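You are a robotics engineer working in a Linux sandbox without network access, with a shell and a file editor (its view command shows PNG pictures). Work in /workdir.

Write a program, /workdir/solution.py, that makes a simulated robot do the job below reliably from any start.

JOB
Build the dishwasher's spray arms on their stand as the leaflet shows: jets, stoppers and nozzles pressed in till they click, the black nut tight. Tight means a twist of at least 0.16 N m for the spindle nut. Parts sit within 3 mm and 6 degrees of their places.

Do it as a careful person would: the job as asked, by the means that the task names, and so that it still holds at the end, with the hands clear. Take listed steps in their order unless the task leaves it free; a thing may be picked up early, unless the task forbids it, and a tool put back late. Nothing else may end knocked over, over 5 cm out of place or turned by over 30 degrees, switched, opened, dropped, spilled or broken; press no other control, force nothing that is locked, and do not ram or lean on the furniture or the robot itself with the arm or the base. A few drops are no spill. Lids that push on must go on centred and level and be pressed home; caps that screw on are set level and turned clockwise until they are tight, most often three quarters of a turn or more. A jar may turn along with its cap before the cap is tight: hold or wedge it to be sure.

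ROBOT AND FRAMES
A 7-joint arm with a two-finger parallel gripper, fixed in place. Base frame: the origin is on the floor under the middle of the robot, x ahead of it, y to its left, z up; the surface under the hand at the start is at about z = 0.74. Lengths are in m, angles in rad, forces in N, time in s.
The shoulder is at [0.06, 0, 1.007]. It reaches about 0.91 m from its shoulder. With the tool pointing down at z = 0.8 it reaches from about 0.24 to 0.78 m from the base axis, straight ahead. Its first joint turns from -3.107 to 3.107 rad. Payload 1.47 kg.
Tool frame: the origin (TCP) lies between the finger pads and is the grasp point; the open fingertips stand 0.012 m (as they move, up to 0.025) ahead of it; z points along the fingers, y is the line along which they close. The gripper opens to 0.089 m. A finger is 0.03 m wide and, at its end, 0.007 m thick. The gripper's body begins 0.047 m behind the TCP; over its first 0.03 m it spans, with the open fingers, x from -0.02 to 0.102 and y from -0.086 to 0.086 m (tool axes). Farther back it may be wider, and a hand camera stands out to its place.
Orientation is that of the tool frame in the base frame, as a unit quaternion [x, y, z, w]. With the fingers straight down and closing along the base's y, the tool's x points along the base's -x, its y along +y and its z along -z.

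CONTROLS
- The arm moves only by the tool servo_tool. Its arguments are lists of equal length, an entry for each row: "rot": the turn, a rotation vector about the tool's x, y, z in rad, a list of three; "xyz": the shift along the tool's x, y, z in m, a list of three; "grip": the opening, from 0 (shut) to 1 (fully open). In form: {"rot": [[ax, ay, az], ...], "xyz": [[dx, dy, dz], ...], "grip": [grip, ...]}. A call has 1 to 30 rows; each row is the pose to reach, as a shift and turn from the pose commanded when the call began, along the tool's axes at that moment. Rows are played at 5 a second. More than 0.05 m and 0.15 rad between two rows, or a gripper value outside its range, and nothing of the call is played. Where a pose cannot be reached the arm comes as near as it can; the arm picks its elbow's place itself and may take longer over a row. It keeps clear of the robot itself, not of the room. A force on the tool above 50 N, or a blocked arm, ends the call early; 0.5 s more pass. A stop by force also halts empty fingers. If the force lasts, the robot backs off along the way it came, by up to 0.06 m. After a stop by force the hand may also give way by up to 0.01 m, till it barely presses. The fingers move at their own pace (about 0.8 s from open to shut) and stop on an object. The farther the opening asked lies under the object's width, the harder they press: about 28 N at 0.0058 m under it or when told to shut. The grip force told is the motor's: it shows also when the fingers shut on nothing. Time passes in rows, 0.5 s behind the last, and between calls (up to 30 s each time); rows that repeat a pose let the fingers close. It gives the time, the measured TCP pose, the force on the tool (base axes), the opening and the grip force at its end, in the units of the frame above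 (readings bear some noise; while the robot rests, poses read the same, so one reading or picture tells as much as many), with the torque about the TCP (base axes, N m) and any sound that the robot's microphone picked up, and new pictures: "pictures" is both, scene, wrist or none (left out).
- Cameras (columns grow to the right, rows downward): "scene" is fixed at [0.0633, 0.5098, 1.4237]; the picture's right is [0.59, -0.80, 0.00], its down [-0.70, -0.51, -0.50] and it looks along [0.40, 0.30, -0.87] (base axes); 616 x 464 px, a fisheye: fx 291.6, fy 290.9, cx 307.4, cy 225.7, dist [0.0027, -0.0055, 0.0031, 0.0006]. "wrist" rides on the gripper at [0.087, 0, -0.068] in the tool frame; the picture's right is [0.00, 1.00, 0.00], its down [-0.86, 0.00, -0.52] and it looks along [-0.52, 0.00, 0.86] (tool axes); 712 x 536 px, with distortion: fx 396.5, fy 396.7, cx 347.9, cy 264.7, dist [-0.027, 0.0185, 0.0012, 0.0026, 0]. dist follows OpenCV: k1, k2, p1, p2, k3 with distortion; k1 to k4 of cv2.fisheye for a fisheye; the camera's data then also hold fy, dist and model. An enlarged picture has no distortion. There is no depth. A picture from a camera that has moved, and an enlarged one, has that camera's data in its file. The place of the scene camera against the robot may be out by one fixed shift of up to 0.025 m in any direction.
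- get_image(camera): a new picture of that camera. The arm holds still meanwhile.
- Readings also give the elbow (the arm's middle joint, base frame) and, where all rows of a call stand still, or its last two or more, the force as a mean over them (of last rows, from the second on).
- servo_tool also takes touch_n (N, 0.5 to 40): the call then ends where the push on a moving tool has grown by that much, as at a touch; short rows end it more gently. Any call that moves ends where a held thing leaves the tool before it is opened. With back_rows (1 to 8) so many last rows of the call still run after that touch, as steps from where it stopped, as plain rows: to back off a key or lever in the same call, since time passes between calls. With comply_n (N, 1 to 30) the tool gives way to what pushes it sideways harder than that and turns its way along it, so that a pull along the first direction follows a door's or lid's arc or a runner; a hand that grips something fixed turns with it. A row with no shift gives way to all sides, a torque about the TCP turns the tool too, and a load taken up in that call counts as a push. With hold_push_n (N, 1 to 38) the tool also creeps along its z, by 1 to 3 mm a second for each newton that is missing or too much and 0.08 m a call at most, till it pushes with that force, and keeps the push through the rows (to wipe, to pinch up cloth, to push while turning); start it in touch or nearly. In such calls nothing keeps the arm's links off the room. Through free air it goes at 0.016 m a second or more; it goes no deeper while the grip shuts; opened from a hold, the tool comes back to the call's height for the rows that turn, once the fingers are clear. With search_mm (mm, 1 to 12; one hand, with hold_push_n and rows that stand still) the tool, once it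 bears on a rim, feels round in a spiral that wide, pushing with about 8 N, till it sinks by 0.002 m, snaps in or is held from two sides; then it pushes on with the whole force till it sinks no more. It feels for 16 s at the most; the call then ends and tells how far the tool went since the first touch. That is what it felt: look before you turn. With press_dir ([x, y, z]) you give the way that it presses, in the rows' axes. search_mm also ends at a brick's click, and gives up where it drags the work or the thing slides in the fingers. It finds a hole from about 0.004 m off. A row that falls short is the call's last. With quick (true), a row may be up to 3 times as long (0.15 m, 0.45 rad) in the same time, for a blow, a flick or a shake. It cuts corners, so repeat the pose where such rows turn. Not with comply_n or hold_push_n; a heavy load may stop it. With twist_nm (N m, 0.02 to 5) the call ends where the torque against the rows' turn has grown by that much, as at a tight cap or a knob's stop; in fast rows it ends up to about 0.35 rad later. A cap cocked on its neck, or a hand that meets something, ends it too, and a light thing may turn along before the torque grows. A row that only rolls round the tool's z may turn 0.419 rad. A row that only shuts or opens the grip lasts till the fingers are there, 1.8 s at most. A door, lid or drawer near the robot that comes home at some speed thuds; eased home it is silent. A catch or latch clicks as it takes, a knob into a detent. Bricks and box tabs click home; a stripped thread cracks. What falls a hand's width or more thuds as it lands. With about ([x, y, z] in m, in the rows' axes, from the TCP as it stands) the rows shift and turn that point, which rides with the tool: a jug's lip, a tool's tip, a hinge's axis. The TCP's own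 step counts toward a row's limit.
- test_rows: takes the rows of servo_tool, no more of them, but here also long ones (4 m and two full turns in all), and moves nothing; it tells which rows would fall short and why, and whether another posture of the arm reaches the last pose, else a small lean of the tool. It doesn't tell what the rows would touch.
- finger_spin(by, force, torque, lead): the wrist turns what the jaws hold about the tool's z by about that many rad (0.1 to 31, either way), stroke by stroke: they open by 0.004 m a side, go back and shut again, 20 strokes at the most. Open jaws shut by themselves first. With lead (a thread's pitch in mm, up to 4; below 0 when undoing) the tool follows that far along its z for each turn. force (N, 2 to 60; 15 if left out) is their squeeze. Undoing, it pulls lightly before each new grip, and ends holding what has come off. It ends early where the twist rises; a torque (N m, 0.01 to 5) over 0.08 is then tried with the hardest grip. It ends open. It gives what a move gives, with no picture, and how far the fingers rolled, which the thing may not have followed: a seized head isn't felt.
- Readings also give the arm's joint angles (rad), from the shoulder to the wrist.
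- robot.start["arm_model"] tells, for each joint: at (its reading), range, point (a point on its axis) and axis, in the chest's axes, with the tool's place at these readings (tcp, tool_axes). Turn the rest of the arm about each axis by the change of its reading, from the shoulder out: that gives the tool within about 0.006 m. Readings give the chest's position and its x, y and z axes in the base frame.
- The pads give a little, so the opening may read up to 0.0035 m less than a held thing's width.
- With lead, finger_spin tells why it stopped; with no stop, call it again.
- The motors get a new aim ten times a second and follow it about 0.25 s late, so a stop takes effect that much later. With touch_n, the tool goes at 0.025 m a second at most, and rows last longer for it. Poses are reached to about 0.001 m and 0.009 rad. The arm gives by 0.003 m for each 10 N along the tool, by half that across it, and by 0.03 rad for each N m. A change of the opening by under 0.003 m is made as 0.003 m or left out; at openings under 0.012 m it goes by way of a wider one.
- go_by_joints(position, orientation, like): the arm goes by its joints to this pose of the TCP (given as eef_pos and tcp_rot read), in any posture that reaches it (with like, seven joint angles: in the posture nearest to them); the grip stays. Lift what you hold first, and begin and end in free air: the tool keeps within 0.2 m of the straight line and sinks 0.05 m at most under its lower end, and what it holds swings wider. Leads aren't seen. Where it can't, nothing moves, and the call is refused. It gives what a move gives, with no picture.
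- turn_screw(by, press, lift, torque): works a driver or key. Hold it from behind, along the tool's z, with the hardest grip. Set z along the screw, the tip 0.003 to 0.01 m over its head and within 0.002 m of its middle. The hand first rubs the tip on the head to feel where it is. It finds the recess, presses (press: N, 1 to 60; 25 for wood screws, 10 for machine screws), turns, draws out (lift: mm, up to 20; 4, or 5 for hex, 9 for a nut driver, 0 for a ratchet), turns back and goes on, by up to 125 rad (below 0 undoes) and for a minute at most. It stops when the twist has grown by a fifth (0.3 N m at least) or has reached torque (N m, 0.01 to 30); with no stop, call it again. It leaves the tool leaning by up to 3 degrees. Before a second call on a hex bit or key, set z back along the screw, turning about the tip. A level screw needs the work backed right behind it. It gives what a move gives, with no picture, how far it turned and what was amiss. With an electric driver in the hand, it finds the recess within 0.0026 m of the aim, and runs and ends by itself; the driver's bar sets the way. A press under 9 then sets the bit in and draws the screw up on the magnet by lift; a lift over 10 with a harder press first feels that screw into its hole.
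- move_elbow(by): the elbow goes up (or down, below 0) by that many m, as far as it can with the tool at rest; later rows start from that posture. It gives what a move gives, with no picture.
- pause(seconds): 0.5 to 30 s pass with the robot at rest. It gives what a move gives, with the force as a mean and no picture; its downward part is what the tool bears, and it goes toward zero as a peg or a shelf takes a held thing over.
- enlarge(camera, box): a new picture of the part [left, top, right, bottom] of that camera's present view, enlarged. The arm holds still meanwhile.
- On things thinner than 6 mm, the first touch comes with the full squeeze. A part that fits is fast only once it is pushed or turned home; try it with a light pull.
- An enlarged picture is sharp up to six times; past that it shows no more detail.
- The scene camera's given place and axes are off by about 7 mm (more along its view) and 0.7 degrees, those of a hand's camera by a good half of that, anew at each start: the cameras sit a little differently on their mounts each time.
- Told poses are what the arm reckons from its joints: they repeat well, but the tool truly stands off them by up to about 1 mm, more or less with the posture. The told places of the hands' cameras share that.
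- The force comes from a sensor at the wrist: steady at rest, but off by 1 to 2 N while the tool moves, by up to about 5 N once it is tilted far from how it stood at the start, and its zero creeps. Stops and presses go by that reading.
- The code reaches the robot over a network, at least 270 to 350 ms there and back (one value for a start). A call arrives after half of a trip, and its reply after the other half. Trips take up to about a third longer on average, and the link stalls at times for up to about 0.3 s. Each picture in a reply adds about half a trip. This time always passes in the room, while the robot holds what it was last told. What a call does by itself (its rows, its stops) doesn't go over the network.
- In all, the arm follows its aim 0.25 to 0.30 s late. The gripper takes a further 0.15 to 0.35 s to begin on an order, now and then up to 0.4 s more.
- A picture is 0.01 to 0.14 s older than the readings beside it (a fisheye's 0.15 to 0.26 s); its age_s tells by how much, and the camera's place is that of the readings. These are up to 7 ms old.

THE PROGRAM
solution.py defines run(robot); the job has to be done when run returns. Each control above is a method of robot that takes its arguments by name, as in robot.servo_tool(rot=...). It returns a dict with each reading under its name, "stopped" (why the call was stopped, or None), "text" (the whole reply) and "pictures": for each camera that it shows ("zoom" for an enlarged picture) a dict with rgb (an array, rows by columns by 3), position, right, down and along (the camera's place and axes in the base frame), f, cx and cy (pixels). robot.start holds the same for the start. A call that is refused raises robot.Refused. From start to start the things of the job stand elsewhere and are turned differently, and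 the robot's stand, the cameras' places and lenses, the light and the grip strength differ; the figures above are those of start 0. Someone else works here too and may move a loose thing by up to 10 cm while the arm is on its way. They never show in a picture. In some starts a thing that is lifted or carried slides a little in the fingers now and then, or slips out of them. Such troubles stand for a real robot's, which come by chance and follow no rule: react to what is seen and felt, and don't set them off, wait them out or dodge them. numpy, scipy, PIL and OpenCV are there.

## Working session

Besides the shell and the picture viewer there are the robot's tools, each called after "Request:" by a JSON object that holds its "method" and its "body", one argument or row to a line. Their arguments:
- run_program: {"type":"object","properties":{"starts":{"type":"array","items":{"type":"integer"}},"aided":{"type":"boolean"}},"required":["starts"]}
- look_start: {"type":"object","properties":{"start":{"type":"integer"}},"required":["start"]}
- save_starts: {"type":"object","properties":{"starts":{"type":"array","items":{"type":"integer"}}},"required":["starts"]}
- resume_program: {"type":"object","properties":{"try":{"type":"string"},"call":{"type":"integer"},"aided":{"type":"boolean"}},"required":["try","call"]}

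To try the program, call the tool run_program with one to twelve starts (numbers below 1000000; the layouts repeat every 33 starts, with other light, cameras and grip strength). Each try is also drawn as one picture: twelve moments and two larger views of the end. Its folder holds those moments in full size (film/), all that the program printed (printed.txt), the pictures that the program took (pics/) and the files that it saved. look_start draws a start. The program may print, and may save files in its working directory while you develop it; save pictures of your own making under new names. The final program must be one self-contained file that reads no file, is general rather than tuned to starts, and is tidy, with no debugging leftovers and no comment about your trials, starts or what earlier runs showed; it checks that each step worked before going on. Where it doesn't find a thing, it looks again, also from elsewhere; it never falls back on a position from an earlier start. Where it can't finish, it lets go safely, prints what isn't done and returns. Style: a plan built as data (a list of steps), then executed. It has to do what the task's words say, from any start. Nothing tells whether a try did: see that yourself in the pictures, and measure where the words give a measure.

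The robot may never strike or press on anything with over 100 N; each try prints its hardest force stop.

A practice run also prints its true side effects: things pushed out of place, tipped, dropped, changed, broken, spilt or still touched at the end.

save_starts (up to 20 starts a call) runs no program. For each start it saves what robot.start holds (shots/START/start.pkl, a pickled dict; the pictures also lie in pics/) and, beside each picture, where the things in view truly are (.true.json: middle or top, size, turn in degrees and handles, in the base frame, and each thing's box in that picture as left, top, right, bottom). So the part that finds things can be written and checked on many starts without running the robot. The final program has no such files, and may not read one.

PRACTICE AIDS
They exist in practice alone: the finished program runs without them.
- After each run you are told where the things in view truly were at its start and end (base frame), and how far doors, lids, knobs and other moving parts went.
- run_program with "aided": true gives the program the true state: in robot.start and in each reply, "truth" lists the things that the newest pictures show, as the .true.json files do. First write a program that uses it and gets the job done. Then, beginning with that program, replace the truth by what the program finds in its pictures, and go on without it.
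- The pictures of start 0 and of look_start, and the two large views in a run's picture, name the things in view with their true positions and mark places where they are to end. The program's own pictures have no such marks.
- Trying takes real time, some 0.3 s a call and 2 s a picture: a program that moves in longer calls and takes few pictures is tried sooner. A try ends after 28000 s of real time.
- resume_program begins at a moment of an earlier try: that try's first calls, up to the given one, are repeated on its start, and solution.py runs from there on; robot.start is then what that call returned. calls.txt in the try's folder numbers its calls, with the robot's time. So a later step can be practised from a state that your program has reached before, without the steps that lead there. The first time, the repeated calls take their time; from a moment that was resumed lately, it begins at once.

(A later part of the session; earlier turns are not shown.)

```bash
cd /workdir/runs/034_start0; cat log.txt | sed 's/ T \[[^]]*\]//' | cut -c1-150
```

```text
0  survey ['jet board', 'wash arm', 'rinse arm', 'nozzle board'] True 0 {'jet': 6, 'stopper': 2, 'nozzle': 4, 'spacer': 1, 'bearing ring': 2, 'spindle
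550     mv [452.1 311.6 171.6] d [-0.2  0.  -0.2] F [-0.1  0.2  0.1] o 0.0 
551     mv [452.5 311.7 152. ] d [0.  0.  0.3] F [-0.3  0.   0.9] o 0.0 touch
552 EXP nut 0.00020000000000003348
555   rinse -0.398
567   rinse -0.01
567 STEP press a nozzle into the rinse arm at -0.062 m 32s
569   rinse 0.39
581   rinse 0.005
586   refit nozzle [730.2 213.    6.7] [-0.5 -0.3  0. ] 0.01 [0.93]
587  grip nozzle [729.6 212.7   6.7] [ 0.83 -0.55  0.  ] ready True lean -0.055 roll 0.08 shift -0.015 op 0.024
588     mv [742.8 202.1  28.6] d [ 0.3  0.1 -0. ] F [0.  0.  0.1] o 23.9 
589     mv [742.8 202.1  28.6] d [ 0.3  0.1 -0. ] F [-0.1  0.   0.1] o 14.0 
596   rim 5.0 [408.6 267.6  99. ] [-0.2  0.9  0. ]
598   rim 5.0 [408.4 268.4  99. ] [0.  0.1 0. ]
598   held 5.1 [-3.9  0.  22.2] [0.1 0.2 0.1] [0.    0.024 0.005]
600     mv [396.4 286.9 131.2] d [ 0.6 -0.1  0.2] F [ 0.   0.  -0.1] o 14.0 
601     mv [396.3 286.6 123.3] d [ 0.5 -0.4  2.1] F [-1.1 -0.1  6.8] o 14.0 
602     mv [393.  284.4 122.8] d [1.4 1.6 2.6] F [2.5 2.3 6.5] o 14.0 
603     mv [393.1 284.4 122.5] d [1.2 1.2 4.3] F [0.  0.6 9.9] o 14.0 
604     mv [393.1 284.4 122.2] d [1.2 1.1 6. ] F [-1.2 -0.1 14.5] o 14.0 
605     mv [393.3 284.1 121.4] d [1.5 0.8 7.2] F [-0.2  0.7 17.5] o 14.0 
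606     mv [393.6 284.  120.1] d [1.9 0.6 7.9] F [ 0.  1. 18.] o 14.0 
607     mv [393.8 284.5 118.3] d [2.1 1.  8.1] F [ 0.7  0.5 19.4] o 14.0 
608     mv [393.5 284.6 116.2] d [1.7 1.  8. ] F [ 0.7  0.4 19.6] o 14.0 
609     mv [393.8 284.4 114.4] d [1.9 0.7 8.2] F [ 0.   0.9 19.8] o 14.0 
610     mv [394.  284.5 112.6] d [2.1 0.7 8.4] F [ 0.6  0.2 19.8] o 14.0 
611     mv [393.9 284.8 110.5] d [1.9 1.  8.3] F [ 0.4  0.1 20.1] o 14.0 
612     mv [393.9 285.  111.2] d [1.7 1.2 3.9] F [2.6 1.5 9.5] o 14.0 
613     mv [394.  285.  111.6] d [1.1 0.7 2.3] F [1.2 1.2 5.7] o 14.0 
614     mv [394.  284.8 111.7] d [0.7 0.1 1.6] F [-0.3 -0.1  3.4] o 14.0 
615   held 5.1 [-3.8  0.2 22.3] [11.3 -0.  -0.4] [0.001 0.009 0.017]
615   depth -0.4
618   rim 5.0 [408.6 267.6  99. ] [0.2 1.1 0. ]
620   rim 5.0 [408.9 268.7  99. ] [-0.3 -0.1  0. ]
620   held 5.1 [ 7.5  0.2 21.9] [ 0.1 -0.  -0.1] [0.001 0.007 0.019]
620 MISHAP the nozzle has slid too far into the fingers
627     mv [696.9 223.8  28.6] d [0. 0. 0.] F [-0.1 -0.2  0. ] o 13.6 touch
630  put nozzle [680.  220.1   6.7]
633   rinse -0.004
638   refit nozzle [691.8 222.9   6.7] [-0.1 -0.7  0. ] 0.0 [0.84]
639  grip nozzle [691.6 222.2   6.7] [0.94 0.35 0.  ] ready True lean -0.055 roll 0.0 shift -0.015 op 0.024
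640     mv [707.3 227.8  27.4] d [ 0.1 -0.2  0.2] F [-0.2 -0.1 -0.1] o 24.4 
641     mv [707.2 227.8  27.3] d [-0.  -0.2  0.1] F [-0.1  0.  -0.1] o 13.6 
645   rim 5.0 [408.3 268.   99. ] [0.6 1.1 0. ]
647   rim 5.0 [408.8 269.1  99. ] [-0.4 -0.2  0. ]
647   held 5.1 [-4.   0.  20.7] [0.2 0.2 0.2] [-0.     0.011 -0.008]
649     mv [396.7 286.4 130.8] d [-0.2 -0.1 -0.1] F [0.1 0.1 0.1] o 13.6 
650     mv [397.2 286.3 123.4] d [ 0.3 -0.2  2.3] F [-0.4 -0.5  4.4] o 13.6 
651     mv [394.1 284.  122.7] d [1.5 1.7 2.6] F [2.4 2.9 6.5] o 13.6 
652     mv [394.1 284.  122.5] d [1.1 1.2 4.4] F [1.5 1.6 8.9] o 13.6 
653     mv [394.6 283.9 122.2] d [1.4 0.9 6.1] F [-1.3 -0.4 13.8] o 13.6 
654     mv [394.6 283.3 121.2] d [1.6 0.4 7.1] F [-0.3  0.1 16.9] o 13.6 
655     mv [394.7 283.5 119.8] d [1.7 0.5 7.7] F [ 0.4  0.  18.1] o 13.6 
656     mv [395.  283.3 118.1] d [2.  0.3 8. ] F [ 0.2 -0.2 18.9] o 13.6 
657     mv [395.3 283.2 116.1] d [2.2 0.3 8. ] F [ 0.3 -0.3 19.7] o 13.6 
658     mv [395.5 283.3 114.5] d [2.4 0.4 8.4] F [ 0.5  0.  19. ] o 13.6 
659     mv [395.8 283.3 112.6] d [2.6 0.4 8.5] F [ 0.1 -0.2 19.3] o 13.6 
660     mv [396.  283.  110.6] d [2.8 0.1 8.5] F [-0.3 -0.1 19.9] o 13.6 
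661     mv [395.9 283.2 109.5] d [2.8 0.4 9.4] F [ 0.6  1.  22.2] o 13.6 
662     mv [395.8 283.3 110.3] d [2.5 0.2 4.5] F [2.3 1.1 9.8] o 13.6 
663     mv [395.4 283.4 110.6] d [ 1.4 -0.1  2.7] F [2.  1.2 7. ] o 13.6 
664     mv [395.3 283.7 110.7] d [ 0.7 -0.1  1.6] F [1.1 0.3 4.8] o 13.6 
665   held 5.1 [-3.8  0.2 20.9] [12.1  0.  -1.7] [0.001 0.006 0.019]
665   depth -0.4
668   rim 5.0 [408.3 268.   99. ] [-0.   1.5  0. ]
670   rim 5.0 [408.2 269.4  99. ] [-0.4 -0.1  0. ]
670   held 5.1 [ 8.3  0.2 19.2] [ 0.2 -0.  -0.2] [0.001 0.004 0.023]
670 MISHAP the nozzle has slid too far into the fingers
677     mv [695.2 225.9  26. ] d [0. 0. 0.] F [0.4 0.3 0.1] o 13.6 touch
680  put nozzle [680.  220.1   6.7]
683   rinse -0.015
688   refit nozzle [690.9 225.3   6.7] [-0.1 -0.6  0. ] -0.0 [0.84]
689  grip nozzle [690.8 224.7   6.7] [0.94 0.35 0.  ] ready True lean -0.055 roll 0.0 shift -0.015 op 0.024
690     mv [706.3 230.5  26.9] d [-0.1  0.  -0.3] F [-0.2  0.1  0.1] o 23.9 
691     mv [706.4 230.5  27.1] d [-0.   0.  -0.1] F [-0.3  0.1  0.1] o 13.6 
695   rim 5.0 [407.8 268.5  99. ] [0.6 1.  0. ]
697   rim 5.0 [408.3 269.4  99. ] [-0.4 -0.1  0. ]
697   held 5.1 [-4.   0.  20.7] [-0.3  0.1 -0.1] [ 0.     0.004 -0.   ]
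699     mv [396.7 286.1 131.5] d [-0.1 -0.6  0.2] F [ 0.  -0.1 -0.2] o 13.6 
700     mv [396.8 286.6 123.7] d [-0.  -0.1  2.2] F [-2.  -1.   6.1] o 13.6 
701     mv [394.1 283.8 123.2] d [1.6 1.2 2.7] F [2.4 2.1 6.8] o 13.6 
702     mv [394.1 283.8 122.9] d [1.2 0.9 4.4] F [ 1.   1.5 11.3] o 13.6 
703     mv [394.3 283.9 122.9] d [1.3 0.8 6.4] F [-1.3  0.1 14.5] o 13.6 
704     mv [394.3 283.2 121.7] d [1.5 0.1 7.2] F [-0.2  0.8 17.4] o 14.0 
705     mv [394.8 283.3 119.9] d [2.  0.1 7.4] F [ 0.   0.1 18.6] o 14.0 
706     mv [394.6 283.3 118.7] d [1.8 0.  8.2] F [ 0.4  0.2 19. ] o 14.0 
707     mv [394.9 283.3 116.8] d [2.  0.  8.3] F [ 0.3  0.3 19.9] o 14.0 
708     mv [395.1 283.4 114.6] d [2.2 0.1 8.1] F [ 0.2 -0.1 20. ] o 13.6 
709     mv [395.6 283.4 112.9] d [2.7 0.1 8.4] F [ 0.1  0.1 19.8] o 13.6 
710     mv [395.5 283.2 111. ] d [ 2.6 -0.1  8.5] F [-0.2  0.  20.2] o 13.6 
711     mv [395.4 283.6 111.6] d [2.5 0.3 3.9] F [ 2.3  1.2 10.2] o 13.6 
712     mv [394.6 283.9 112. ] d [1.  0.2 2.2] F [2.4 1.4 5.5] o 13.6 
713     mv [394.7 284.  112. ] d [ 0.4 -0.1  1.4] F [-0.6 -0.2  5.6] o 13.6 
714     mv [394.7 284.1 112.3] d [0.6 0.  1. ] F [-0.3  0.   3.4] o 13.6 
715   held 5.1 [-4.2  0.1 20.6] [11.2  0.1 -1.4] [0.001 0.007 0.015]
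715   depth -0.6
718   rim 5.0 [407.8 268.5  99. ] [0.4 1.  0. ]
720   rim 5.0 [408.2 269.4  99. ] [-0.2 -0.1  0. ]
720   held 5.1 [ 7.   0.2 19.2] [ 0.2 -0.  -0.1] [0.001 0.006 0.018]
720 MISHAP the nozzle has slid too far into the fingers
727     mv [695.7 226.   26.6] d [0.  0.3 0.4] F [0.1 0.2 0.2] o 13.6 
730  put nozzle [680.  220.1   6.7]
733   rinse -0.02
738   refit nozzle [689.8 225.2   6.7] [-0.  -0.7  0. ] -0.01 [0.84]
739  grip nozzle [689.7 224.5   6.7] [0.94 0.35 0.  ] ready True lean -0.055 roll 0.0 shift -0.015 op 0.024
740     mv [705.5 230.3  27. ] d [ 0.2  0.1 -0.2] F [-0.1 -0.3  0. ] o 23.9 
741     mv [705.7 230.4  27.3] d [0.4 0.2 0.1] F [-0.2 -0.3  0.1] o 13.6 
745   rim 5.0 [407.6 268.7  99. ] [0.6 0.9 0. ]
747   rim 5.0 [408.2 269.5  99. ] [-0.4 -0.1  0. ]
747   held 5.1 [-4.   0.  20.7] [-0.4  0.1  0.1] [-0.     0.007 -0.   ]
749     mv [396.4 286.4 131.2] d [-0.2 -0.6 -0.1] F [-0.1  0.   0.2] o 13.6 
750     mv [396.4 286.4 123.6] d [-0.2 -0.6  2.1] F [-1.5 -0.9  6.7] o 13.6 
751     mv [394.2 284.3 123.4] d [1.9 1.4 2.9] F [2.5 1.9 6.4] o 13.6 
752     mv [394.1 284.3 123. ] d [1.4 1.1 4.5] F [ 1.5  1.5 10.8] o 13.6 
753     mv [393.8 284.3 122.8] d [0.9 0.9 6.3] F [ 1.   1.2 13.5] o 13.6 
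754     mv [394.5 284.1 121.8] d [1.5 0.5 7.3] F [-0.8 -0.5 16.8] o 13.6 
755     mv [394.7 283.9 120.3] d [1.8 0.4 7.8] F [ 0.5  0.3 18. ] o 13.6 
756     mv [395.  283.7 118.5] d [2.  0.2 8. ] F [ 0.8  0.3 18.6] o 13.6 
757     mv [395.  283.8 116.9] d [1.9 0.2 8.4] F [ 0.6  0.2 19.6] o 13.6 
758     mv [395.3 283.7 114.7] d [2.1 0.1 8.2] F [ 0.1  0.  19.8] o 13.6 
759     mv [395.3 283.7 112.9] d [2.1 0.1 8.4] F [ 0.3  0.3 19.8] o 13.6 
760     mv [395.6 283.9 111.1] d [2.3 0.2 8.6] F [ 0.1  0.3 19.9] o 13.6 
761     mv [395.7 284.  109.5] d [2.4 0.3 9. ] F [-0.5  0.2 22.7] o 13.6 
762     mv [395.6 284.  110.3] d [2.5 0.2 3.8] F [2.6 1.2 8.5] o 13.6 
763     mv [395.1 284.2 110.5] d [1.2 0.1 2.4] F [2.6 1.4 6.5] o 13.6 
764     mv [395.2 284.2 110.7] d [ 0.5 -0.4  1.5] F [-1.2 -0.3  5.1] o 13.6 
765     mv [394.3 284.6 111. ] d [-0.   0.1  1.2] F [1.2 0.5 2.8] o 13.6 
766   held 5.1 [-4.3  0.1 20.7] [12.6  0.  -1.6] [0.001 0.005 0.018]
766   depth -0.6
769   rim 5.0 [407.6 268.7  99. ] [0.  1.4 0. ]
771   rim 5.0 [407.6 270.1  99. ] [-0.2 -0.   0. ]
771   held 5.1 [ 8.3  0.2 19.1] [ 0.1 -0.  -0.1] [0.001 0.004 0.02 ]
771 MISHAP the nozzle has slid too far into the fingers
778     mv [695.5 225.6  26.1] d [-0.2 -0.1 -0.1] F [-0.4  0.1  0.2] o 13.6 
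781  put nozzle [680.  220.1   6.7]
784   rinse -0.03
789   refit nozzle [691.4 225.2   6.7] [-0.2 -0.7  0. ] -0.01 [0.84]
790  grip nozzle [691.2 224.5   6.7] [0.94 0.34 0.  ] ready True lean -0.055 roll 0.0 shift -0.015 op 0.024
791     mv [707.  229.6  27.5] d [ 0.2 -0.6  0.3] F [0.1 0.  0. ] o 23.9 
792     mv [706.7 229.5  27.2] d [-0.1 -0.7  0. ] F [-0.2  0.2 -0.1] o 13.6 
796   rim 5.0 [407.1 269.1  99. ] [0.4 0.7 0. ]
798   rim 5.0 [407.5 269.8  99. ] [-0.1  0.3  0. ]
798   held 5.1 [-4.   0.  20.7] [0.1 0.1 0. ] [-0.     0.007 -0.004]
800     mv [395.9 287.5 130.6] d [-0.5 -0.4 -0.3] F [ 0.   0.1 -0.2] o 13.6 
801     mv [396.5 287.8 123.4] d [ 0.1 -0.1  2.3] F [-1.1 -0.6  5.8] o 13.6 
802     mv [393.2 285.5 123.1] d [1.2 1.6 3. ] F [2.6 2.  6.1] o 13.6 
803     mv [393.5 285.1 122.6] d [1.1 0.9 4.5] F [-1.   0.6 11.4] o 13.6 
804     mv [393.5 284.8 122.5] d [1.3 0.6 6.4] F [ 0.5  0.9 13.8] o 13.6 
805     mv [394.2 284.7 121.2] d [1.9 0.3 7.1] F [-1.2 -0.5 17.4] o 13.6 
806     mv [394.  284.6 119.9] d [1.9 0.3 7.8] F [ 0.5  0.2 18.7] o 13.6 
807     mv [394.  284.7 117.9] d [1.8 0.4 7.8] F [ 0.5  0.3 20. ] o 13.6 
808     mv [394.1 284.8 116.4] d [1.8 0.4 8.3] F [ 0.5  0.  19.8] o 13.6 
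809     mv [394.5 284.6 114.4] d [2.1 0.2 8.3] F [ 0.3  0.  20.1] o 13.6 
810     mv [394.4 284.8 115.1] d [1.9 0.4 3.8] F [ 2.4  0.9 10.3] o 13.6 
811     mv [394.5 284.8 115.4] d [1.3 0.1 1.9] F [0.9 0.4 6.4] o 13.6 
812     mv [394.1 285.4 115.8] d [0.7 0.6 1.3] F [1.3 0.1 3.8] o 13.6 
813   held 5.1 [-3.9  0.1 20.7] [ 7.2  0.1 -0.3] [0.001 0.011 0.02 ]
813   depth -0.5
816   rim 5.0 [407.1 269.1  99. ] [0.3 1.  0. ]
818   rim 5.0 [407.5 270.1  99. ] [-0.1 -0.2  0. ]
818   held 5.1 [ 3.4  0.2 20.5] [ 0.1 -0.  -0.1] [0.001 0.01  0.023]
818 MISHAP the nozzle has slid too far into the fingers
825     mv [695.3 225.8  27.1] d [0.  0.  0.3] F [ 0.  -0.2  0.9] o 13.6 touch
828  put nozzle [680.  220.1   6.7]
828 STEP press a nozzle into the rinse arm at +0.062 m 638s
831   rinse -0.032
836   refit nozzle [685.4 226.8   6.7] [-0.3 -0.7  0. ] -0.01 [0.93]
837  grip nozzle [685.1 226.1   6.7] [0.94 0.33 0.  ] ready True lean -0.055 roll 0.0 shift -0.015 op 0.024
838     mv [700.  231.6  26.5] d [-0.7 -0.  -0.7] F [0.4 0.1 0.2] o 23.9 
839     mv [700.1 231.6  26.8] d [-0.6 -0.  -0.4] F [0.4 0.1 0.2] o 13.6 
845   rim 5.0 [497.5 354.   99. ] [0.7 0.9 0. ]
847   rim 5.0 [498.2 354.9  99. ] [-0.5  0.1  0. ]
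847   held 5.1 [-4.   0.  20.7] [ 0.5  0.1 -0.1] [0.    0.001 0.004]
849     mv [480.5 367.2 131. ] d [-0.4  0.   0.4] F [-0.6 -0.4 -0.1] o 13.6 
850     mv [481.  366.9 122.8] d [ 0.1 -0.3  2.1] F [-1.2 -0.6  4.1] o 13.6 
851     mv [484.5 370.5 120.7] d [-0.7 -0.8  1. ] F [-1.9 -2.   4.1] o 13.6 
852     mv [484.9 370.3 120. ] d [-0.  -0.7  2.3] F [-1.6 -0.5  6.3] o 13.6 
853     mv [484.8 370.3 119.4] d [ 0.1 -0.6  3.7] F [-1.7 -1.1  8.2] o 13.6 
854     mv [484.8 370.1 119.6] d [ 0.6 -0.5  2.4] F [-1.1 -0.4  5.6] o 13.6 
855     mv [484.7 370.3 119.6] d [ 0.9 -0.2  1.6] F [-0.7 -0.9  5.5] o 13.6 
856     mv [484.5 370.2 119.9] d [ 0.9 -0.   1.1] F [1.7 1.5 3.5] o 13.6 
857   held 5.1 [-3.5  0.1 20.7] [ 0.4  0.  -0.1] [-0.     0.006 -0.006]
857   depth 1.9
860   rim 5.0 [497.5 354.   99. ] [-0.5  0.5  0. ]
862   rim 5.0 [497.  354.6  99. ] [-0.4  0.2  0. ]
862   held 5.1 [-3.2  0.2 20.6] [ 0.1 -0.  -0.1] [-0.     0.005 -0.009]
864     mv [479.7 367.3 129.7] d [-0.2  0.5 -0.4] F [0.4 0.1 0.1] o 13.6 
865     mv [480.2 367.4 122.3] d [0.3 0.6 2. ] F [0.3 0.9 3.8] o 13.6 
866     mv [484.3 370.9 120.4] d [ 0.1 -0.1  1.1] F [-0.5  0.   3.1] o 14.0 
867     mv [484.4 370.4 119.8] d [ 0.3 -0.6  2.5] F [-1.6 -0.4  5.4] o 13.6 
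868     mv [484.4 370.7 119. ] d [ 0.5 -0.3  3.7] F [-1.9 -1.4  7.4] o 13.6 
869     mv [484.6 370.4 117.7] d [ 1.  -0.4  4.4] F [-1.1  0.1  9. ] o 13.6 
870     mv [484.4 370.5 117.9] d [ 1.1 -0.3  2.8] F [0.3 0.2 6.1] o 13.6 
871     mv [484.1 370.8 118.1] d [ 0.8 -0.1  2.1] F [0.9 0.6 4.2] o 13.6 
872   held 5.1 [-3.1  0.1 20.6] [ 0.4 -0.  -0. ] [-0.     0.004 -0.007]
872   depth 3.2
875   rim 5.0 [497.5 354.   99. ] [-0.5  1.   0. ]
877   rim 5.0 [497. 355.  99.] [-0.3  0.2  0. ]
877   held 5.1 [-2.8  0.1 20.6] [ 0. -0. -0.] [-0.001  0.004 -0.01 ]
879     mv [479.3 367.2 129.6] d [-0.6 -0.1 -0.2] F [-0.1  0.   0. ] o 13.6 
880     mv [479.6 367.3 122.4] d [-0.3  0.   2.5] F [-1.6 -0.7  4.4] o 13.6 
881     mv [484.1 370.8 120. ] d [-0.1 -0.7  1.1] F [-2.1 -1.6  3.1] o 13.6 
882     mv [484.2 370.6 119.5] d [ 0.4 -0.6  2.6] F [-2.1 -1.   5.5] o 13.6 
883     mv [484.5 370.8 118.8] d [ 1.  -0.3  3.9] F [-2.3 -1.7  6.9] o 13.6 
884     mv [484.2 370.6 117.3] d [ 1.  -0.2  4.4] F [-1.3 -0.3  8.6] o 13.6 
885     mv [484.  370.8 117.5] d [1.2 0.  2.9] F [ 0.2 -0.1  6. ] o 13.6 
886     mv [484.  370.8 117.7] d [1.1 0.1 2.2] F [0.6 0.8 4.3] o 13.6 
887   held 5.1 [-2.8  0.1 20.6] [0.4 0.  0. ] [-0.     0.006 -0.006]
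887   depth 3.3
889 MISHAP the nozzle doesn't go into its hole
896     mv [695.8 225.8  27.2] d [0.  0.  0.2] F [ 0.  -0.2  0.5] o 13.6 touch
899  put nozzle [680.  220.1   6.7]
902   rinse -0.009
907   refit nozzle [681.4 221.7   6.7] [ 0.1 -0.6  0. ] -0.01 [0.93]
908  grip nozzle [681.5 221.1   6.7] [0.94 0.34 0.  ] ready True lean -0.055 roll 0.0 shift -0.015 op 0.024
909     mv [697.  226.7  26.8] d [-0.1 -0.  -0.4] F [ 0.1 -0.4 -0.1] o 23.7 
910     mv [697.1 226.7  27.1] d [-0.  -0.  -0.1] F [ 0.  -0.3  0. ] o 13.6 
916   rim 5.0 [496.6 355.   99. ] [0.  0.4 0. ]
918   rim 5.0 [496.6 355.4  99. ] [-0.3  0.1  0. ]
918   held 5.1 [-4.   0.  20.7] [-0.1  0.1 -0.1] [0.    0.004 0.001]
920     mv [479.3 367.6 131.2] d [-0.   0.3  0.1] F [ 0.2 -0.1 -0.1] o 13.6 
921     mv [479.7 367.5 123.5] d [0.4 0.2 2.2] F [-1.1 -0.5  3.8] o 13.6 
922     mv [483.5 371.1 121.5] d [-0.1 -0.4  1.2] F [-1.8 -1.4  2.8] o 13.6 
923     mv [483.5 370.7 120.8] d [ 0.2 -0.6  2.5] F [-1.9 -1.2  4.9] o 13.6 
924     mv [483.4 371.  120.2] d [ 0.4 -0.1  3.9] F [-2.2 -1.8  7.6] o 13.6 
925     mv [483.3 370.8 118.8] d [ 0.6 -0.1  4.5] F [-1.  -0.1  9. ] o 13.6 
926     mv [483.1 371.  119. ] d [0.7 0.2 2.9] F [ 0.6 -0.1  6.1] o 13.6 
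< truncated lines 229-230 >
....  -0.1] [-0.001  0.005 -0.011]
928   depth 3.2
931   rim 5.0 [496.6 355.   99. ] [0.1 0.5 0. ]
933   rim 5.0 [496.6 355.5  99. ] [-0.8  0.1  0. ]
933   held 5.1 [-3.8  0.1 20.6] [ 0. -0. -0.] [-0.001  0.005 -0.014]
935     mv [478.9 367.2 131. ] d [ 0.  -0.1  0.2] F [ 0.   0.2 -0.2] o 13.6 
936     mv [479.3 367.1 123. ] d [ 0.4 -0.2  2.1] F [-1.1 -0.7  4.4] o 13.6 
937     mv [483.3 371.2 120.8] d [ 0.2 -0.4  0.9] F [-1.2 -1.5  3.7] o 13.6 
938     mv [483.4 371.1 120.1] d [ 0.5 -0.3  2.2] F [-1.5 -0.8  5.7] o 13.6 
939     mv [483.2 371.  119.5] d [ 0.5 -0.3  3.6] F [-1.4 -1.5  7.4] o 13.6 
940     mv [483.1 371.  118.2] d [ 0.6 -0.   4.3] F [-0.3 -0.6  8.6] o 13.6 
941     mv [483.3 370.9 118.3] d [0.9 0.  2.7] F [-1.6 -0.8  6.9] o 13.6 
942     mv [483.  371.1 118.5] d [1.1 0.5 1.7] F [0.7 0.1 5. ] o 13.6 
943   held 5.1 [-3.7  0.1 20.6] [ 0.5  0.  -0.1] [-0.001  0.006 -0.013]
943   depth 3.4
946   rim 5.0 [496.6 355.   99. ] [-0.7  1.2  0. ]
948   rim 5.0 [495.9 356.2  99. ] [-0.2 -0.1  0. ]
948   held 5.1 [-3.3  0.2 20.6] [ 0.1 -0.  -0. ] [-0.001  0.006 -0.017]
950     mv [478.9 368.  130.8] d [0.3 0.3 0.5] F [0.1 0.  0.3] o 13.6 
951     mv [479.3 368.1 122.6] d [0.7 0.4 2.2] F [-1.1 -0.3  3.6] o 13.6 
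952     mv [482.6 371.9 120.7] d [-0.2 -0.1  1.3] F [-0.2  0.   2.9] o 13.6 
953     mv [482.9 371.7 119.9] d [ 0.1 -0.3  2.5] F [-1.1 -0.6  5.4] o 13.6 
954     mv [482.9 371.8 119.4] d [ 0.3 -0.2  4. ] F [-1.8 -1.4  7.4] o 13.6 
955     mv [483.  371.2 117.8] d [ 0.6 -0.5  4.4] F [-2.4 -1.3  9.8] o 13.6 
956     mv [482.7 371.3 118.2] d [ 1.1 -0.1  2.7] F [ 0.7 -0.1  5. ] o 13.6 
957   held 5.1 [-3.3  0.1 20.5] [ 0.2  0.  -0.1] [-0.001  0.006 -0.017]
957   depth 3.5
959 MISHAP the nozzle doesn't go into its hole
966     mv [695.3 226.1  27.4] d [0.  0.  0.2] F [0.2 0.4 0.8] o 13.6 touch
969  put nozzle [680.  220.1   6.7]
972   rinse 0.009
977   refit nozzle [680.7 222.2   6.7] [-0.2 -1.1  0. ] -0.02 [0.93]
978  grip nozzle [680.5 221.2   6.7] [0.94 0.34 0.  ] ready True lean -0.055 roll 0.0 shift -0.015 op 0.024
979     mv [695.8 226.7  27. ] d [-0.3 -0.1 -0.2] F [-0.4  0.1  0.1] o 23.9 
980     mv [695.8 226.7  27. ] d [-0.3 -0.1 -0.2] F [-0.2  0.1  0.1] o 13.6 
986   rim 5.0 [495.8 355.8  99. ] [0.1 0.3 0. ]
988   rim 5.0 [495.8 356.1  99. ] [-0.1  0.   0. ]
988   held 5.1 [-4.   0.  20.7] [-0.1  0.1 -0.1] [0.    0.006 0.005]
990     mv [478.  367.5 132.4] d [-0.5 -0.2  1.3] F [ 0.1 -0.2 -0.2] o 13.6 
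991     mv [478.2 367.5 123.3] d [-0.3 -0.2  2.1] F [-1.  -0.6  4.1] o 13.6 
992     mv [482.6 371.3 121.6] d [-0.  -0.7  1.4] F [-1.2 -0.9  3.2] o 13.6 
993     mv [482.6 371.3 120.8] d [ 0.1 -0.5  2.6] F [-0.9 -0.4  5.2] o 13.6 
994     mv [482.3 371.4 119.8] d [-0.  -0.4  3.6] F [-1.3 -1.1  7.9] o 13.6 
995     mv [482.7 371.  118.9] d [ 0.6 -0.6  4.7] F [-1.3 -1.5  8.8] o 13.6 
996     mv [482.3 371.1 119.2] d [ 0.6 -0.1  3.2] F [1.1 0.2 5.4] o 13.6 
997     mv [482.4 371.1 119.2] d [ 0.3 -0.1  2.5] F [-0.6 -0.3  5.4] o 13.6 
998     mv [482.5 371.1 119.3] d [ 0.6 -0.   1.9] F [-0.5 -0.1  3.8] o 13.6 
999   held 5.1 [-4.   0.1 20.6] [ 0.5 -0.   0. ] [0.    0.006 0.008]
999   depth 3.1
1002   rim 5.0 [495.8 355.8  99. ] [-0.1  0.7  0. ]
1004   rim 5.0 [495.6 356.5  99. ] [-0.6 -0.   0. ]
1004   held 5.1 [-3.7  0.1 20.7] [ 0.1 -0.  -0.1] [0.    0.006 0.007]
1006     mv [478.4 367.1 131. ] d [ 0.7 -0.8  0.4] F [-0.1  0.   0.1] o 13.6 
1007     mv [478.4 367.6 123. ] d [ 0.7 -0.3  2.3] F [-1.1 -0.6  4.1] o 13.6 
1008     mv [482.5 371.7 120.8] d [ 0.6 -0.6  1.1] F [-1.6 -1.4  3.4] o 13.6 
1009     mv [482.5 371.5 120.1] d [ 0.9 -0.6  2.4] F [-1.6 -0.8  6.1] o 13.6 
1010     mv [482.5 371.5 119.5] d [ 1.1 -0.5  3.8] F [-1.6 -1.6  7.8] o 13.6 
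1011     mv [482.7 371.2 118.2] d [ 1.5 -0.5  4.5] F [-2.7 -1.4  9.7] o 13.6 
1012     mv [482.3 371.4 118.6] d [1.9 0.1 2.9] F [0.9 0.3 4.9] o 13.6 
1013   held 5.1 [-3.5  0.1 20.6] [0.2 0.  0. ] [0.    0.003 0.007]
1013   depth 3.4
1016   rim 5.0 [495.8 355.8  99. ] [-0.5  1.2  0. ]
1018   rim 5.0 [495.3 357.   99. ] [-0.4 -0.1  0. ]
1018   held 5.1 [-3.4  0.1 20.7] [ 0.1 -0.  -0. ] [0.    0.004 0.005]
1020     mv [478.2 368.  130.4] d [ 0.6 -0.4  0. ] F [-0.2 -0.1  0. ] o 13.6 
1021     mv [478.6 367.9 122.7] d [ 1.  -0.5  2.2] F [-0.9 -0.4  3.9] o 13.6 
1022     mv [482.1 371.8 120.4] d [ 0.4 -0.9  0.9] F [-1.4 -1.   3.3] o 13.6 
1023     mv [482.  371.8 119.7] d [ 0.5 -0.8  2.2] F [-0.9 -1.   5.8] o 13.6 
1024     mv [482.3 371.5 119.2] d [ 1.  -0.9  3.7] F [-1.4 -0.7  7.8] o 13.6 
1025     mv [482.5 371.3 118. ] d [ 1.4 -1.   4.5] F [-1.8 -1.5  8.9] o 13.6 
1026     mv [482.3 371.3 118.2] d [ 1.7 -0.6  2.9] F [0.8 0.4 6.6] o 13.6 
1027     mv [482.3 371.5 118.3] d [ 1.5 -0.5  1.9] F [-0.2 -0.6  5.1] o 13.6 
1028     mv [482.2 371.6 118.5] d [ 1.4 -0.2  1.5] F [ 0.  -0.5  3.6] o 13.6 
1029   held 5.1 [-3.4  0.1 20.7] [ 0.5  0.  -0. ] [0.    0.006 0.007]
1029   depth 3.1
1031 MISHAP the nozzle doesn't go into its hole
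1038     mv [696.1 225.7  27. ] d [0.  0.  0.4] F [0.3 0.2 1.3] o 13.6 touch
1041  put nozzle [680.  220.1   6.7]
1044   rinse 0.018
1049   refit nozzle [681.5 221.1   6.7] [-0.4 -0.7  0. ] -0.03 [0.94]
1050  grip nozzle [681.1 220.5   6.7] [0.94 0.33 0.  ] ready True lean -0.055 roll 0.0 shift -0.015 op 0.024
1051     mv [696.4 225.4  26.5] d [-0.4 -0.6 -0.7] F [-0.2  0.   0.2] o 24.4 
1052     mv [696.6 225.5  26.7] d [-0.2 -0.5 -0.5] F [-0.1  0.1  0.2] o 13.6 
1058   rim 5.0 [495.3 356.2  99. ] [0.  0.4 0. ]
1060   rim 5.0 [495.4 356.6  99. ] [-0.4  0.2  0. ]
1060   held 5.1 [-4.   0.  20.7] [ 0.2  0.1 -0.6] [ 0.    -0.003  0.007]
1062     mv [477.4 368.1 131.2] d [-0.4  0.3  0.3] F [-0.3  0.   0.6] o 13.6 
1063     mv [478.1 367.5 123.2] d [ 0.3 -0.3  2.2] F [-1.  -0.5  4.6] o 13.6 
1064     mv [482.  371.6 120.8] d [ 0.1 -0.6  0.8] F [-1.9 -2.   4.1] o 14.0 
1065     mv [481.9 371.5 120.3] d [ 0.2 -0.4  2.3] F [-1.3 -1.5  6.1] o 14.0 
1066     mv [482.2 371.4 119.8] d [ 0.7 -0.2  3.8] F [-1.8 -1.7  7.9] o 14.0 
1067     mv [482.2 371.5 118.4] d [1.  0.1 4.4] F [-2.4 -1.9  9.8] o 13.6 
1068     mv [481.9 371.5 118.7] d [1.4 0.7 2.6] F [1.3 0.6 5. ] o 13.6 
1069   held 5.1 [-3.9  0.1 20.2] [ 0.4  0.1 -0.2] [-0.     0.009 -0.003]
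1069   depth 3.5
1072   rim 5.0 [495.3 356.2  99. ] [-0.4  0.6  0. ]
1074   rim 5.0 [495.  356.9  99. ] [-0.6  0.2  0. ]
1074   held 5.1 [-3.6  0.2 20.1] [ 0.1 -0.  -0.1] [-0.     0.009 -0.006]
1076     mv [477.3 368.3 130.6] d [-0.1  0.4  0.1] F [0.1 0.2 0.3] o 13.6 
1077     mv [477.5 368.1 123.2] d [0.1 0.2 2.6] F [-1.3 -0.8  4.2] o 13.6 
1078     mv [481.9 371.8 120.7] d [ 0.4 -0.5  1.1] F [-2.1 -1.8  3.9] o 14.0 
1079     mv [481.9 371.7 120.2] d [ 0.7 -0.4  2.6] F [-1.4 -1.8  5.9] o 14.0 
1080     mv [481.7 371.8 119.5] d [ 0.7 -0.   3.9] F [-1.8 -2.   7.5] o 14.0 
1081     mv [481.7 371.5 118.1] d [ 1.  -0.   4.5] F [-0.8 -1.2  9.3] o 14.0 
1082     mv [481.8 371.4 118.3] d [1.3 0.3 2.8] F [-0.1  0.4  6.8] o 14.0 
1083     mv [481.6 371.6 118.5] d [1.2 0.3 1.8] F [0.9 0.1 4.8] o 14.0 
1084   held 5.1 [-3.5  0.2 20. ] [ 0.3  0.  -0.1] [-0.001  0.011 -0.015]
1084   depth 3.2
1087   rim 5.0 [495.3 356.2  99. ] [-0.9  1.5  0. ]
1089   rim 5.0 [494.4 357.7  99. ] [-0.4 -0.1  0. ]
1089   held 5.1 [-3.2  0.2 20. ] [ 0.1 -0.  -0. ] [-0.001  0.011 -0.019]
1091     mv [477.  368.2 129.7] d [-0.2 -0.2 -0.4] F [ 0.   0.3 -0.3] o 14.0 
1092     mv [477.4 368.1 122.2] d [ 0.2 -0.3  1.9] F [-1.3 -1.   4.6] o 14.0 
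1093     mv [481.6 372.1 120.5] d [ 0.4 -0.8  1.2] F [-1.8 -2.1  3. ] o 14.0 
1094     mv [481.6 372.1 120. ] d [ 0.7 -0.5  2.7] F [-1.5 -2.1  5.5] o 14.0 
1095     mv [481.5 372.  119.1] d [ 0.8 -0.2  3.8] F [-2.3 -2.6  8.2] o 14.0 
1096     mv [481.3 372.  119.3] d [1.3 0.5 2.5] F [ 0.4 -0.3  5.6] o 14.0 
1097     mv [481.3 372.  119.5] d [1.2 0.6 1.9] F [0.6 0.7 4.1] o 14.0 
1098   held 5.1 [-3.2  0.2 20. ] [ 0.2  0.  -0.1] [-0.001  0.011 -0.021]
1098   depth 2.1
1100 MISHAP the nozzle doesn't go into its hole
1107     mv [695.4 226.2  26.6] d [0.  0.  0.2] F [0.8 0.1 0.7] o 13.6 touch
1110  put nozzle [680.  220.1   6.7]
1113   rinse 0.04
1118   refit nozzle [680.8 220.9   6.7] [-0.1 -0.9  0. ] -0.01 [0.88]
1119  grip nozzle [680.7 220.    6.7] [0.94 0.35 0.  ] ready True lean -0.055 roll 0.0 shift -0.015 op 0.024
1120     mv [696.5 225.7  26.7] d [ 0.3 -0.1 -0.5] F [0.4 0.1 0.1] o 23.7 
1121     mv [696.6 225.7  26.9] d [ 0.4 -0.1 -0.3] F [0.3 0.1 0. ] o 14.0 
1127   rim 5.0 [494.4 357.2  99. ] [-0.2  0.4  0. ]
1129   rim 5.0 [494.1 357.6  99. ] [-0.4 -0.1  0. ]
1129   held 5.1 [-4.   0.  20.7] [-0.2  0.1 -0.4] [0.    0.007 0.002]
1131     mv [476.9 367.8 131.5] d [ 0.5 -0.4  0.2] F [-0.2 -0.3  0.1] o 14.0 
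1132     mv [477.5 367.8 123.5] d [ 1.1 -0.4  2.1] F [-0.9 -0.1  5. ] o 14.0 
1133     mv [480.9 371.7 121.3] d [ 0.5 -0.9  0.9] F [-1.6 -1.4  3.7] o 14.0 
1134     mv [480.9 371.7 120.8] d [ 0.7 -0.7  2.4] F [-1.2 -1.4  5.8] o 14.0 
1135     mv [481.1 371.8 120.1] d [ 1.1 -0.4  3.7] F [-1.2 -1.5  7.1] o 14.0 
1136     mv [480.8 371.8 118.6] d [ 1.  -0.2  4.2] F [-0.6 -0.8  8.8] o 14.0 
1137     mv [480.6 371.9 118.8] d [1.  0.2 2.6] F [ 0.5 -0.2  6.1] o 14.0 
1138     mv [480.9 371.9 119. ] d [1.1 0.2 1.9] F [-1.  -0.5  5. ] o 14.0 
1139   held 5.1 [-4.2  0.1 20.3] [ 0.6  0.  -0.2] [ 0.    -0.     0.007]
1139   depth 3.3
1142   rim 5.0 [494.4 357.2  99. ] [-0.4  0.7  0. ]
1144   rim 5.0 [494.  357.8  99. ] [-0.5 -0.1  0. ]
1144   held 5.1 [-3.7  0.1 20.2] [ 0.1 -0.  -0.1] [0.    0.001 0.005]
1146     mv [476.9 368.3 130.9] d [0.7 0.  0.3] F [-0.1 -0.1  0.3] o 14.0 
1147     mv [477.1 368.  123. ] d [ 0.9 -0.3  2.2] F [-1.  -1.   3.9] o 14.0 
1148     mv [480.7 372.3 120.8] d [ 0.5 -0.5  1. ] F [-1.8 -1.7  3.7] o 14.0 
1149     mv [480.7 372.2 120.3] d [ 0.7 -0.3  2.5] F [-1.2 -1.8  5.5] o 14.0 
1150     mv [480.9 372.2 119.9] d [ 1.1 -0.   4.1] F [-1.7 -2.3  7.5] o 14.0 
1151     mv [480.8 372.1 118.3] d [1.3 0.2 4.5] F [-0.4 -1.1  8.7] o 14.0 
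1152     mv [480.9 371.9 118.5] d [1.5 0.3 3. ] F [0.4 0.5 6.1] o 14.0 
1153     mv [480.8 372.  118.5] d [1.3 0.3 2.1] F [ 0.8 -0.1  5.7] o 14.0 
1154     mv [481.  371.9 118.7] d [1.2 0.2 1.4] F [-0.8 -0.7  4.5] o 14.0 
1155   held 5.1 [-3.6  0.1 20.1] [ 0.3  0.  -0.2] [-0.     0.    -0.004]
1155   depth 3.3
1158   rim 5.0 [494.4 357.2  99. ] [-0.5  1.   0. ]
1160   rim 5.0 [493.8 358.1  99. ] [-0.1 -0.2  0. ]
1160   held 5.1 [-3.4  0.1 20. ] [ 0.1 -0.  -0.1] [-0.     0.    -0.006]
1162     mv [477.2 368.9 130.4] d [0.6 0.5 0.1] F [ 0.   0.  -0.3] o 14.0 
1163     mv [477.6 369.  122.7] d [1.  0.6 2.2] F [-0.9 -0.3  4.7] o 14.0 
1164     mv [480.7 372.4 120.8] d [ 0.1 -0.4  1.3] F [-1.5 -1.9  3.3] o 14.0 
1165     mv [480.8 372.1 120. ] d [ 0.5 -0.5  2.5] F [-1.  -1.4  5.9] o 14.0 
1166     mv [481.2 372.  119.4] d [ 1.  -0.3  3.9] F [-1.6 -1.7  7.9] o 14.0 
1167     mv [481.2 371.9 118. ] d [ 1.2 -0.2  4.5] F [-2.1 -2.   9.3] o 14.0 
1168     mv [481.  371.8 118.3] d [1.7 0.3 2.9] F [0.6 0.  6.1] o 14.0 
1169     mv [480.8 372.  118.5] d [1.3 0.5 2.2] F [1.4 0.6 4.2] o 14.0 
1170   held 5.1 [-3.3  0.1 19.9] [ 0.2 -0.  -0.1] [-0.     0.001 -0.004]
1170   depth 3.2
1172 MISHAP the nozzle doesn't go into its hole
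1179     mv [696.4 225.5  26.5] d [0.  0.  0.3] F [-0.2  0.   1. ] o 14.0 touch
1182  put nozzle [680.  220.1   6.7]
1182 STEP press a nozzle into the rinse arm at -0.122 m 1543s
1185   rinse 0.044
1190   refit nozzle [681.4 221.3   6.7] [-0.1 -0.9  0. ] 0.01 [0.89]
1191  grip nozzle [681.4 220.4   6.7] [0.94 0.35 0.  ] ready True lean -0.055 roll 0.0 shift -0.015 op 0.024
1192     mv [697.4 226.4  27.4] d [0.5 0.1 0.2] F [ 0.2 -0.2 -0.1] o 23.7 
1193     mv [697.4 226.4  27.6] d [0.5 0.1 0.4] F [ 0.2 -0.1  0. ] o 14.0 
1199   rim 5.0 [369.9 221.6  99. ] [-0.3  0.5  0. ]
1201   rim 5.0 [369.6 222.1  99. ] [ 0.4 -0.1  0. ]
1201   held 5.1 [-4.   0.  20.7] [-0.8  0.2  0.1] [0.    0.009 0.008]
1203     mv [387.5 211.4 131.8] d [-0.1  0.4  0.1] F [-0.1 -0.2  0.3] o 14.0 
1204     mv [387.5 211.6 119.6] d [-0.1  0.6  1.9] F [-0.7 -0.8  5.4] o 14.0 
1205     mv [383.7 206.7 117.7] d [0.2 0.1 1. ] F [-0.4  0.   3.5] o 14.0 
1206     mv [384.1 206.6 116.4] d [ 0.6 -0.   1.7] F [-0.3 -0.5  5.8] o 14.0 
1207     mv [384.  206.8 114.8] d [0.6 0.3 2.1] F [-0.5 -0.8  7.7] o 14.0 
1208     mv [384.1 206.8 113.7] d [0.8 0.4 3. ] F [-0.7 -1.   9.6] o 14.0 
1209     mv [383.7 206.8 113. ] d [0.5 0.5 4.3] F [ 0.1 -0.2 11.8] o 14.0 
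1210    servo_tool snap 
1210     mv [383.4 207.1 109.5] d [0.2 0.9 2.8] F [-0.1 -0.4  8.7] o 14.0 
1211     mv [384.9 207.9 118.9] d [ 0.  -0.2  0.1] F [ 0.1 -0.1  0.2] o 14.0 
1215 STEP press a nozzle into the rinse arm at +0.122 m 1609s
1219   rinse 0.039
1224   refit nozzle [765.3 122.1   6.7] [-0.2 -0.6  0. ] 0.03 [0.94]
1225  grip nozzle [765.  121.5   6.7] [ 0.05 -1.    0.  ] ready True lean -0.055 roll 0.0 shift -0.015 op 0.024
1226     mv [765.6 105.   27. ] d [-0.3  0.1 -0.2] F [ 0.   0.1 -0.2] o 23.7 
1227     mv [765.8 105.   27.4] d [-0.1  0.1  0.2] F [ 0.   0.1 -0.1] o 14.0 
1231   rim 5.0 [535.1 401.2  99. ] [ 3.7 -3.2  0. ]
1233   rim 5.0 [538.8 398.   99. ] [-2.2  1.3  0. ]
1233   held 5.1 [-4.   0.  20.7] [0.8 0.1 0.2] [-0.    -0.002 -0.003]
1235     mv [518.7 410.1 130.6] d [ 0.1 -0.3  0.2] F [-0.1  0.5  0.1] o 14.0 
1236     mv [519.5 410.1 118.1] d [ 0.9 -0.3  1.7] F [-0.8 -0.9  4. ] o 14.0 
1237     mv [523.  414.9 116.1] d [0.2 0.2 0.7] F [-1.  -1.   3.1] o 14.0 
1238     mv [523.1 414.4 115.4] d [ 0.4 -0.2  2. ] F [-0.9 -1.5  4.4] o 14.0 
1239     mv [523.4 414.3 114.5] d [ 0.9 -0.1  3.1] F [-1.4 -2.   6. ] o 14.0 
1240     mv [523.8 413.8 113.5] d [ 1.5 -0.3  4.1] F [-1.9 -1.9  8.6] o 14.0 
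1241     mv [523.7 413.8 112.5] d [1.7 0.  5.1] F [-0.5 -0.9  8.6] o 14.0 
1242     mv [523.8 413.5 111.3] d [ 1.8 -0.1  5.9] F [-0.7 -1.3 10.4] o 14.0 
1243     mv [523.5 413.7 111.8] d [1.8 0.4 4.2] F [ 0.4 -0.4  8.1] o 14.0 
1244     mv [523.3 413.8 112.3] d [1.4 0.7 3.2] F [1.  0.6 6.1] o 14.0 
1245     mv [523.3 413.8 112.5] d [1.1 0.5 2.4] F [1.1 0.8 5.6] o 14.0 
1246     mv [523.4 413.7 113.1] d [0.9 0.1 2.2] F [1.6 1.2 4.2] o 14.0 
1247   held 5.1 [-3.3  0.1 20.9] [0.2 0.  0.1] [0.001 0.    0.032]
1247   depth 4.5
1248     mv [521.7 413.6 121.6] d [ 0.3  0.2 -0.2] F [ 0.  -0.2  0.4] o 14.0 
1256   rinse 0.023
1258     mv [539.3 403.2 149.9] d [0.1 0.6 0.2] F [0.  0.  0.7] o 0.0 
1259     mv [539.3 403.1 150. ] d [0.1 0.5 0.3] F [-0.1  0.   0.8] o 0.0 
1260     mv [540.  402.9 133.4] d [0.8 0.3 2.2] F [0.4 0.3 3.8] o 0.0 
1261     mv [540.9 403.2 132.9] d [1.6 0.6 3.7] F [-0.5 -0.4  5.7] o 0.0 
1262     mv [540.8 403.2 132.4] d [1.6 0.6 5.2] F [-0.2 -0.6  7. ] o 0.0 
1263     mv [541.1 403.3 131.5] d [1.9 0.8 6.3] F [ 0.  -0.1  9. ] o 0.0 
1264    servo_tool snap 
1264     mv [540.1 402.7 127.9] d [0.9 0.2 4.7] F [-0.5 -0.5  7. ] o 0.0 
1266 STEP leave the rinse arm crosswise 1748s
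1269   rinse 0.013
1269 END 1751s cpu 23 {'go_by_joints': 255, 'servo_tool': 1338, 'get_image': 30, 'enlarge': 108}
```

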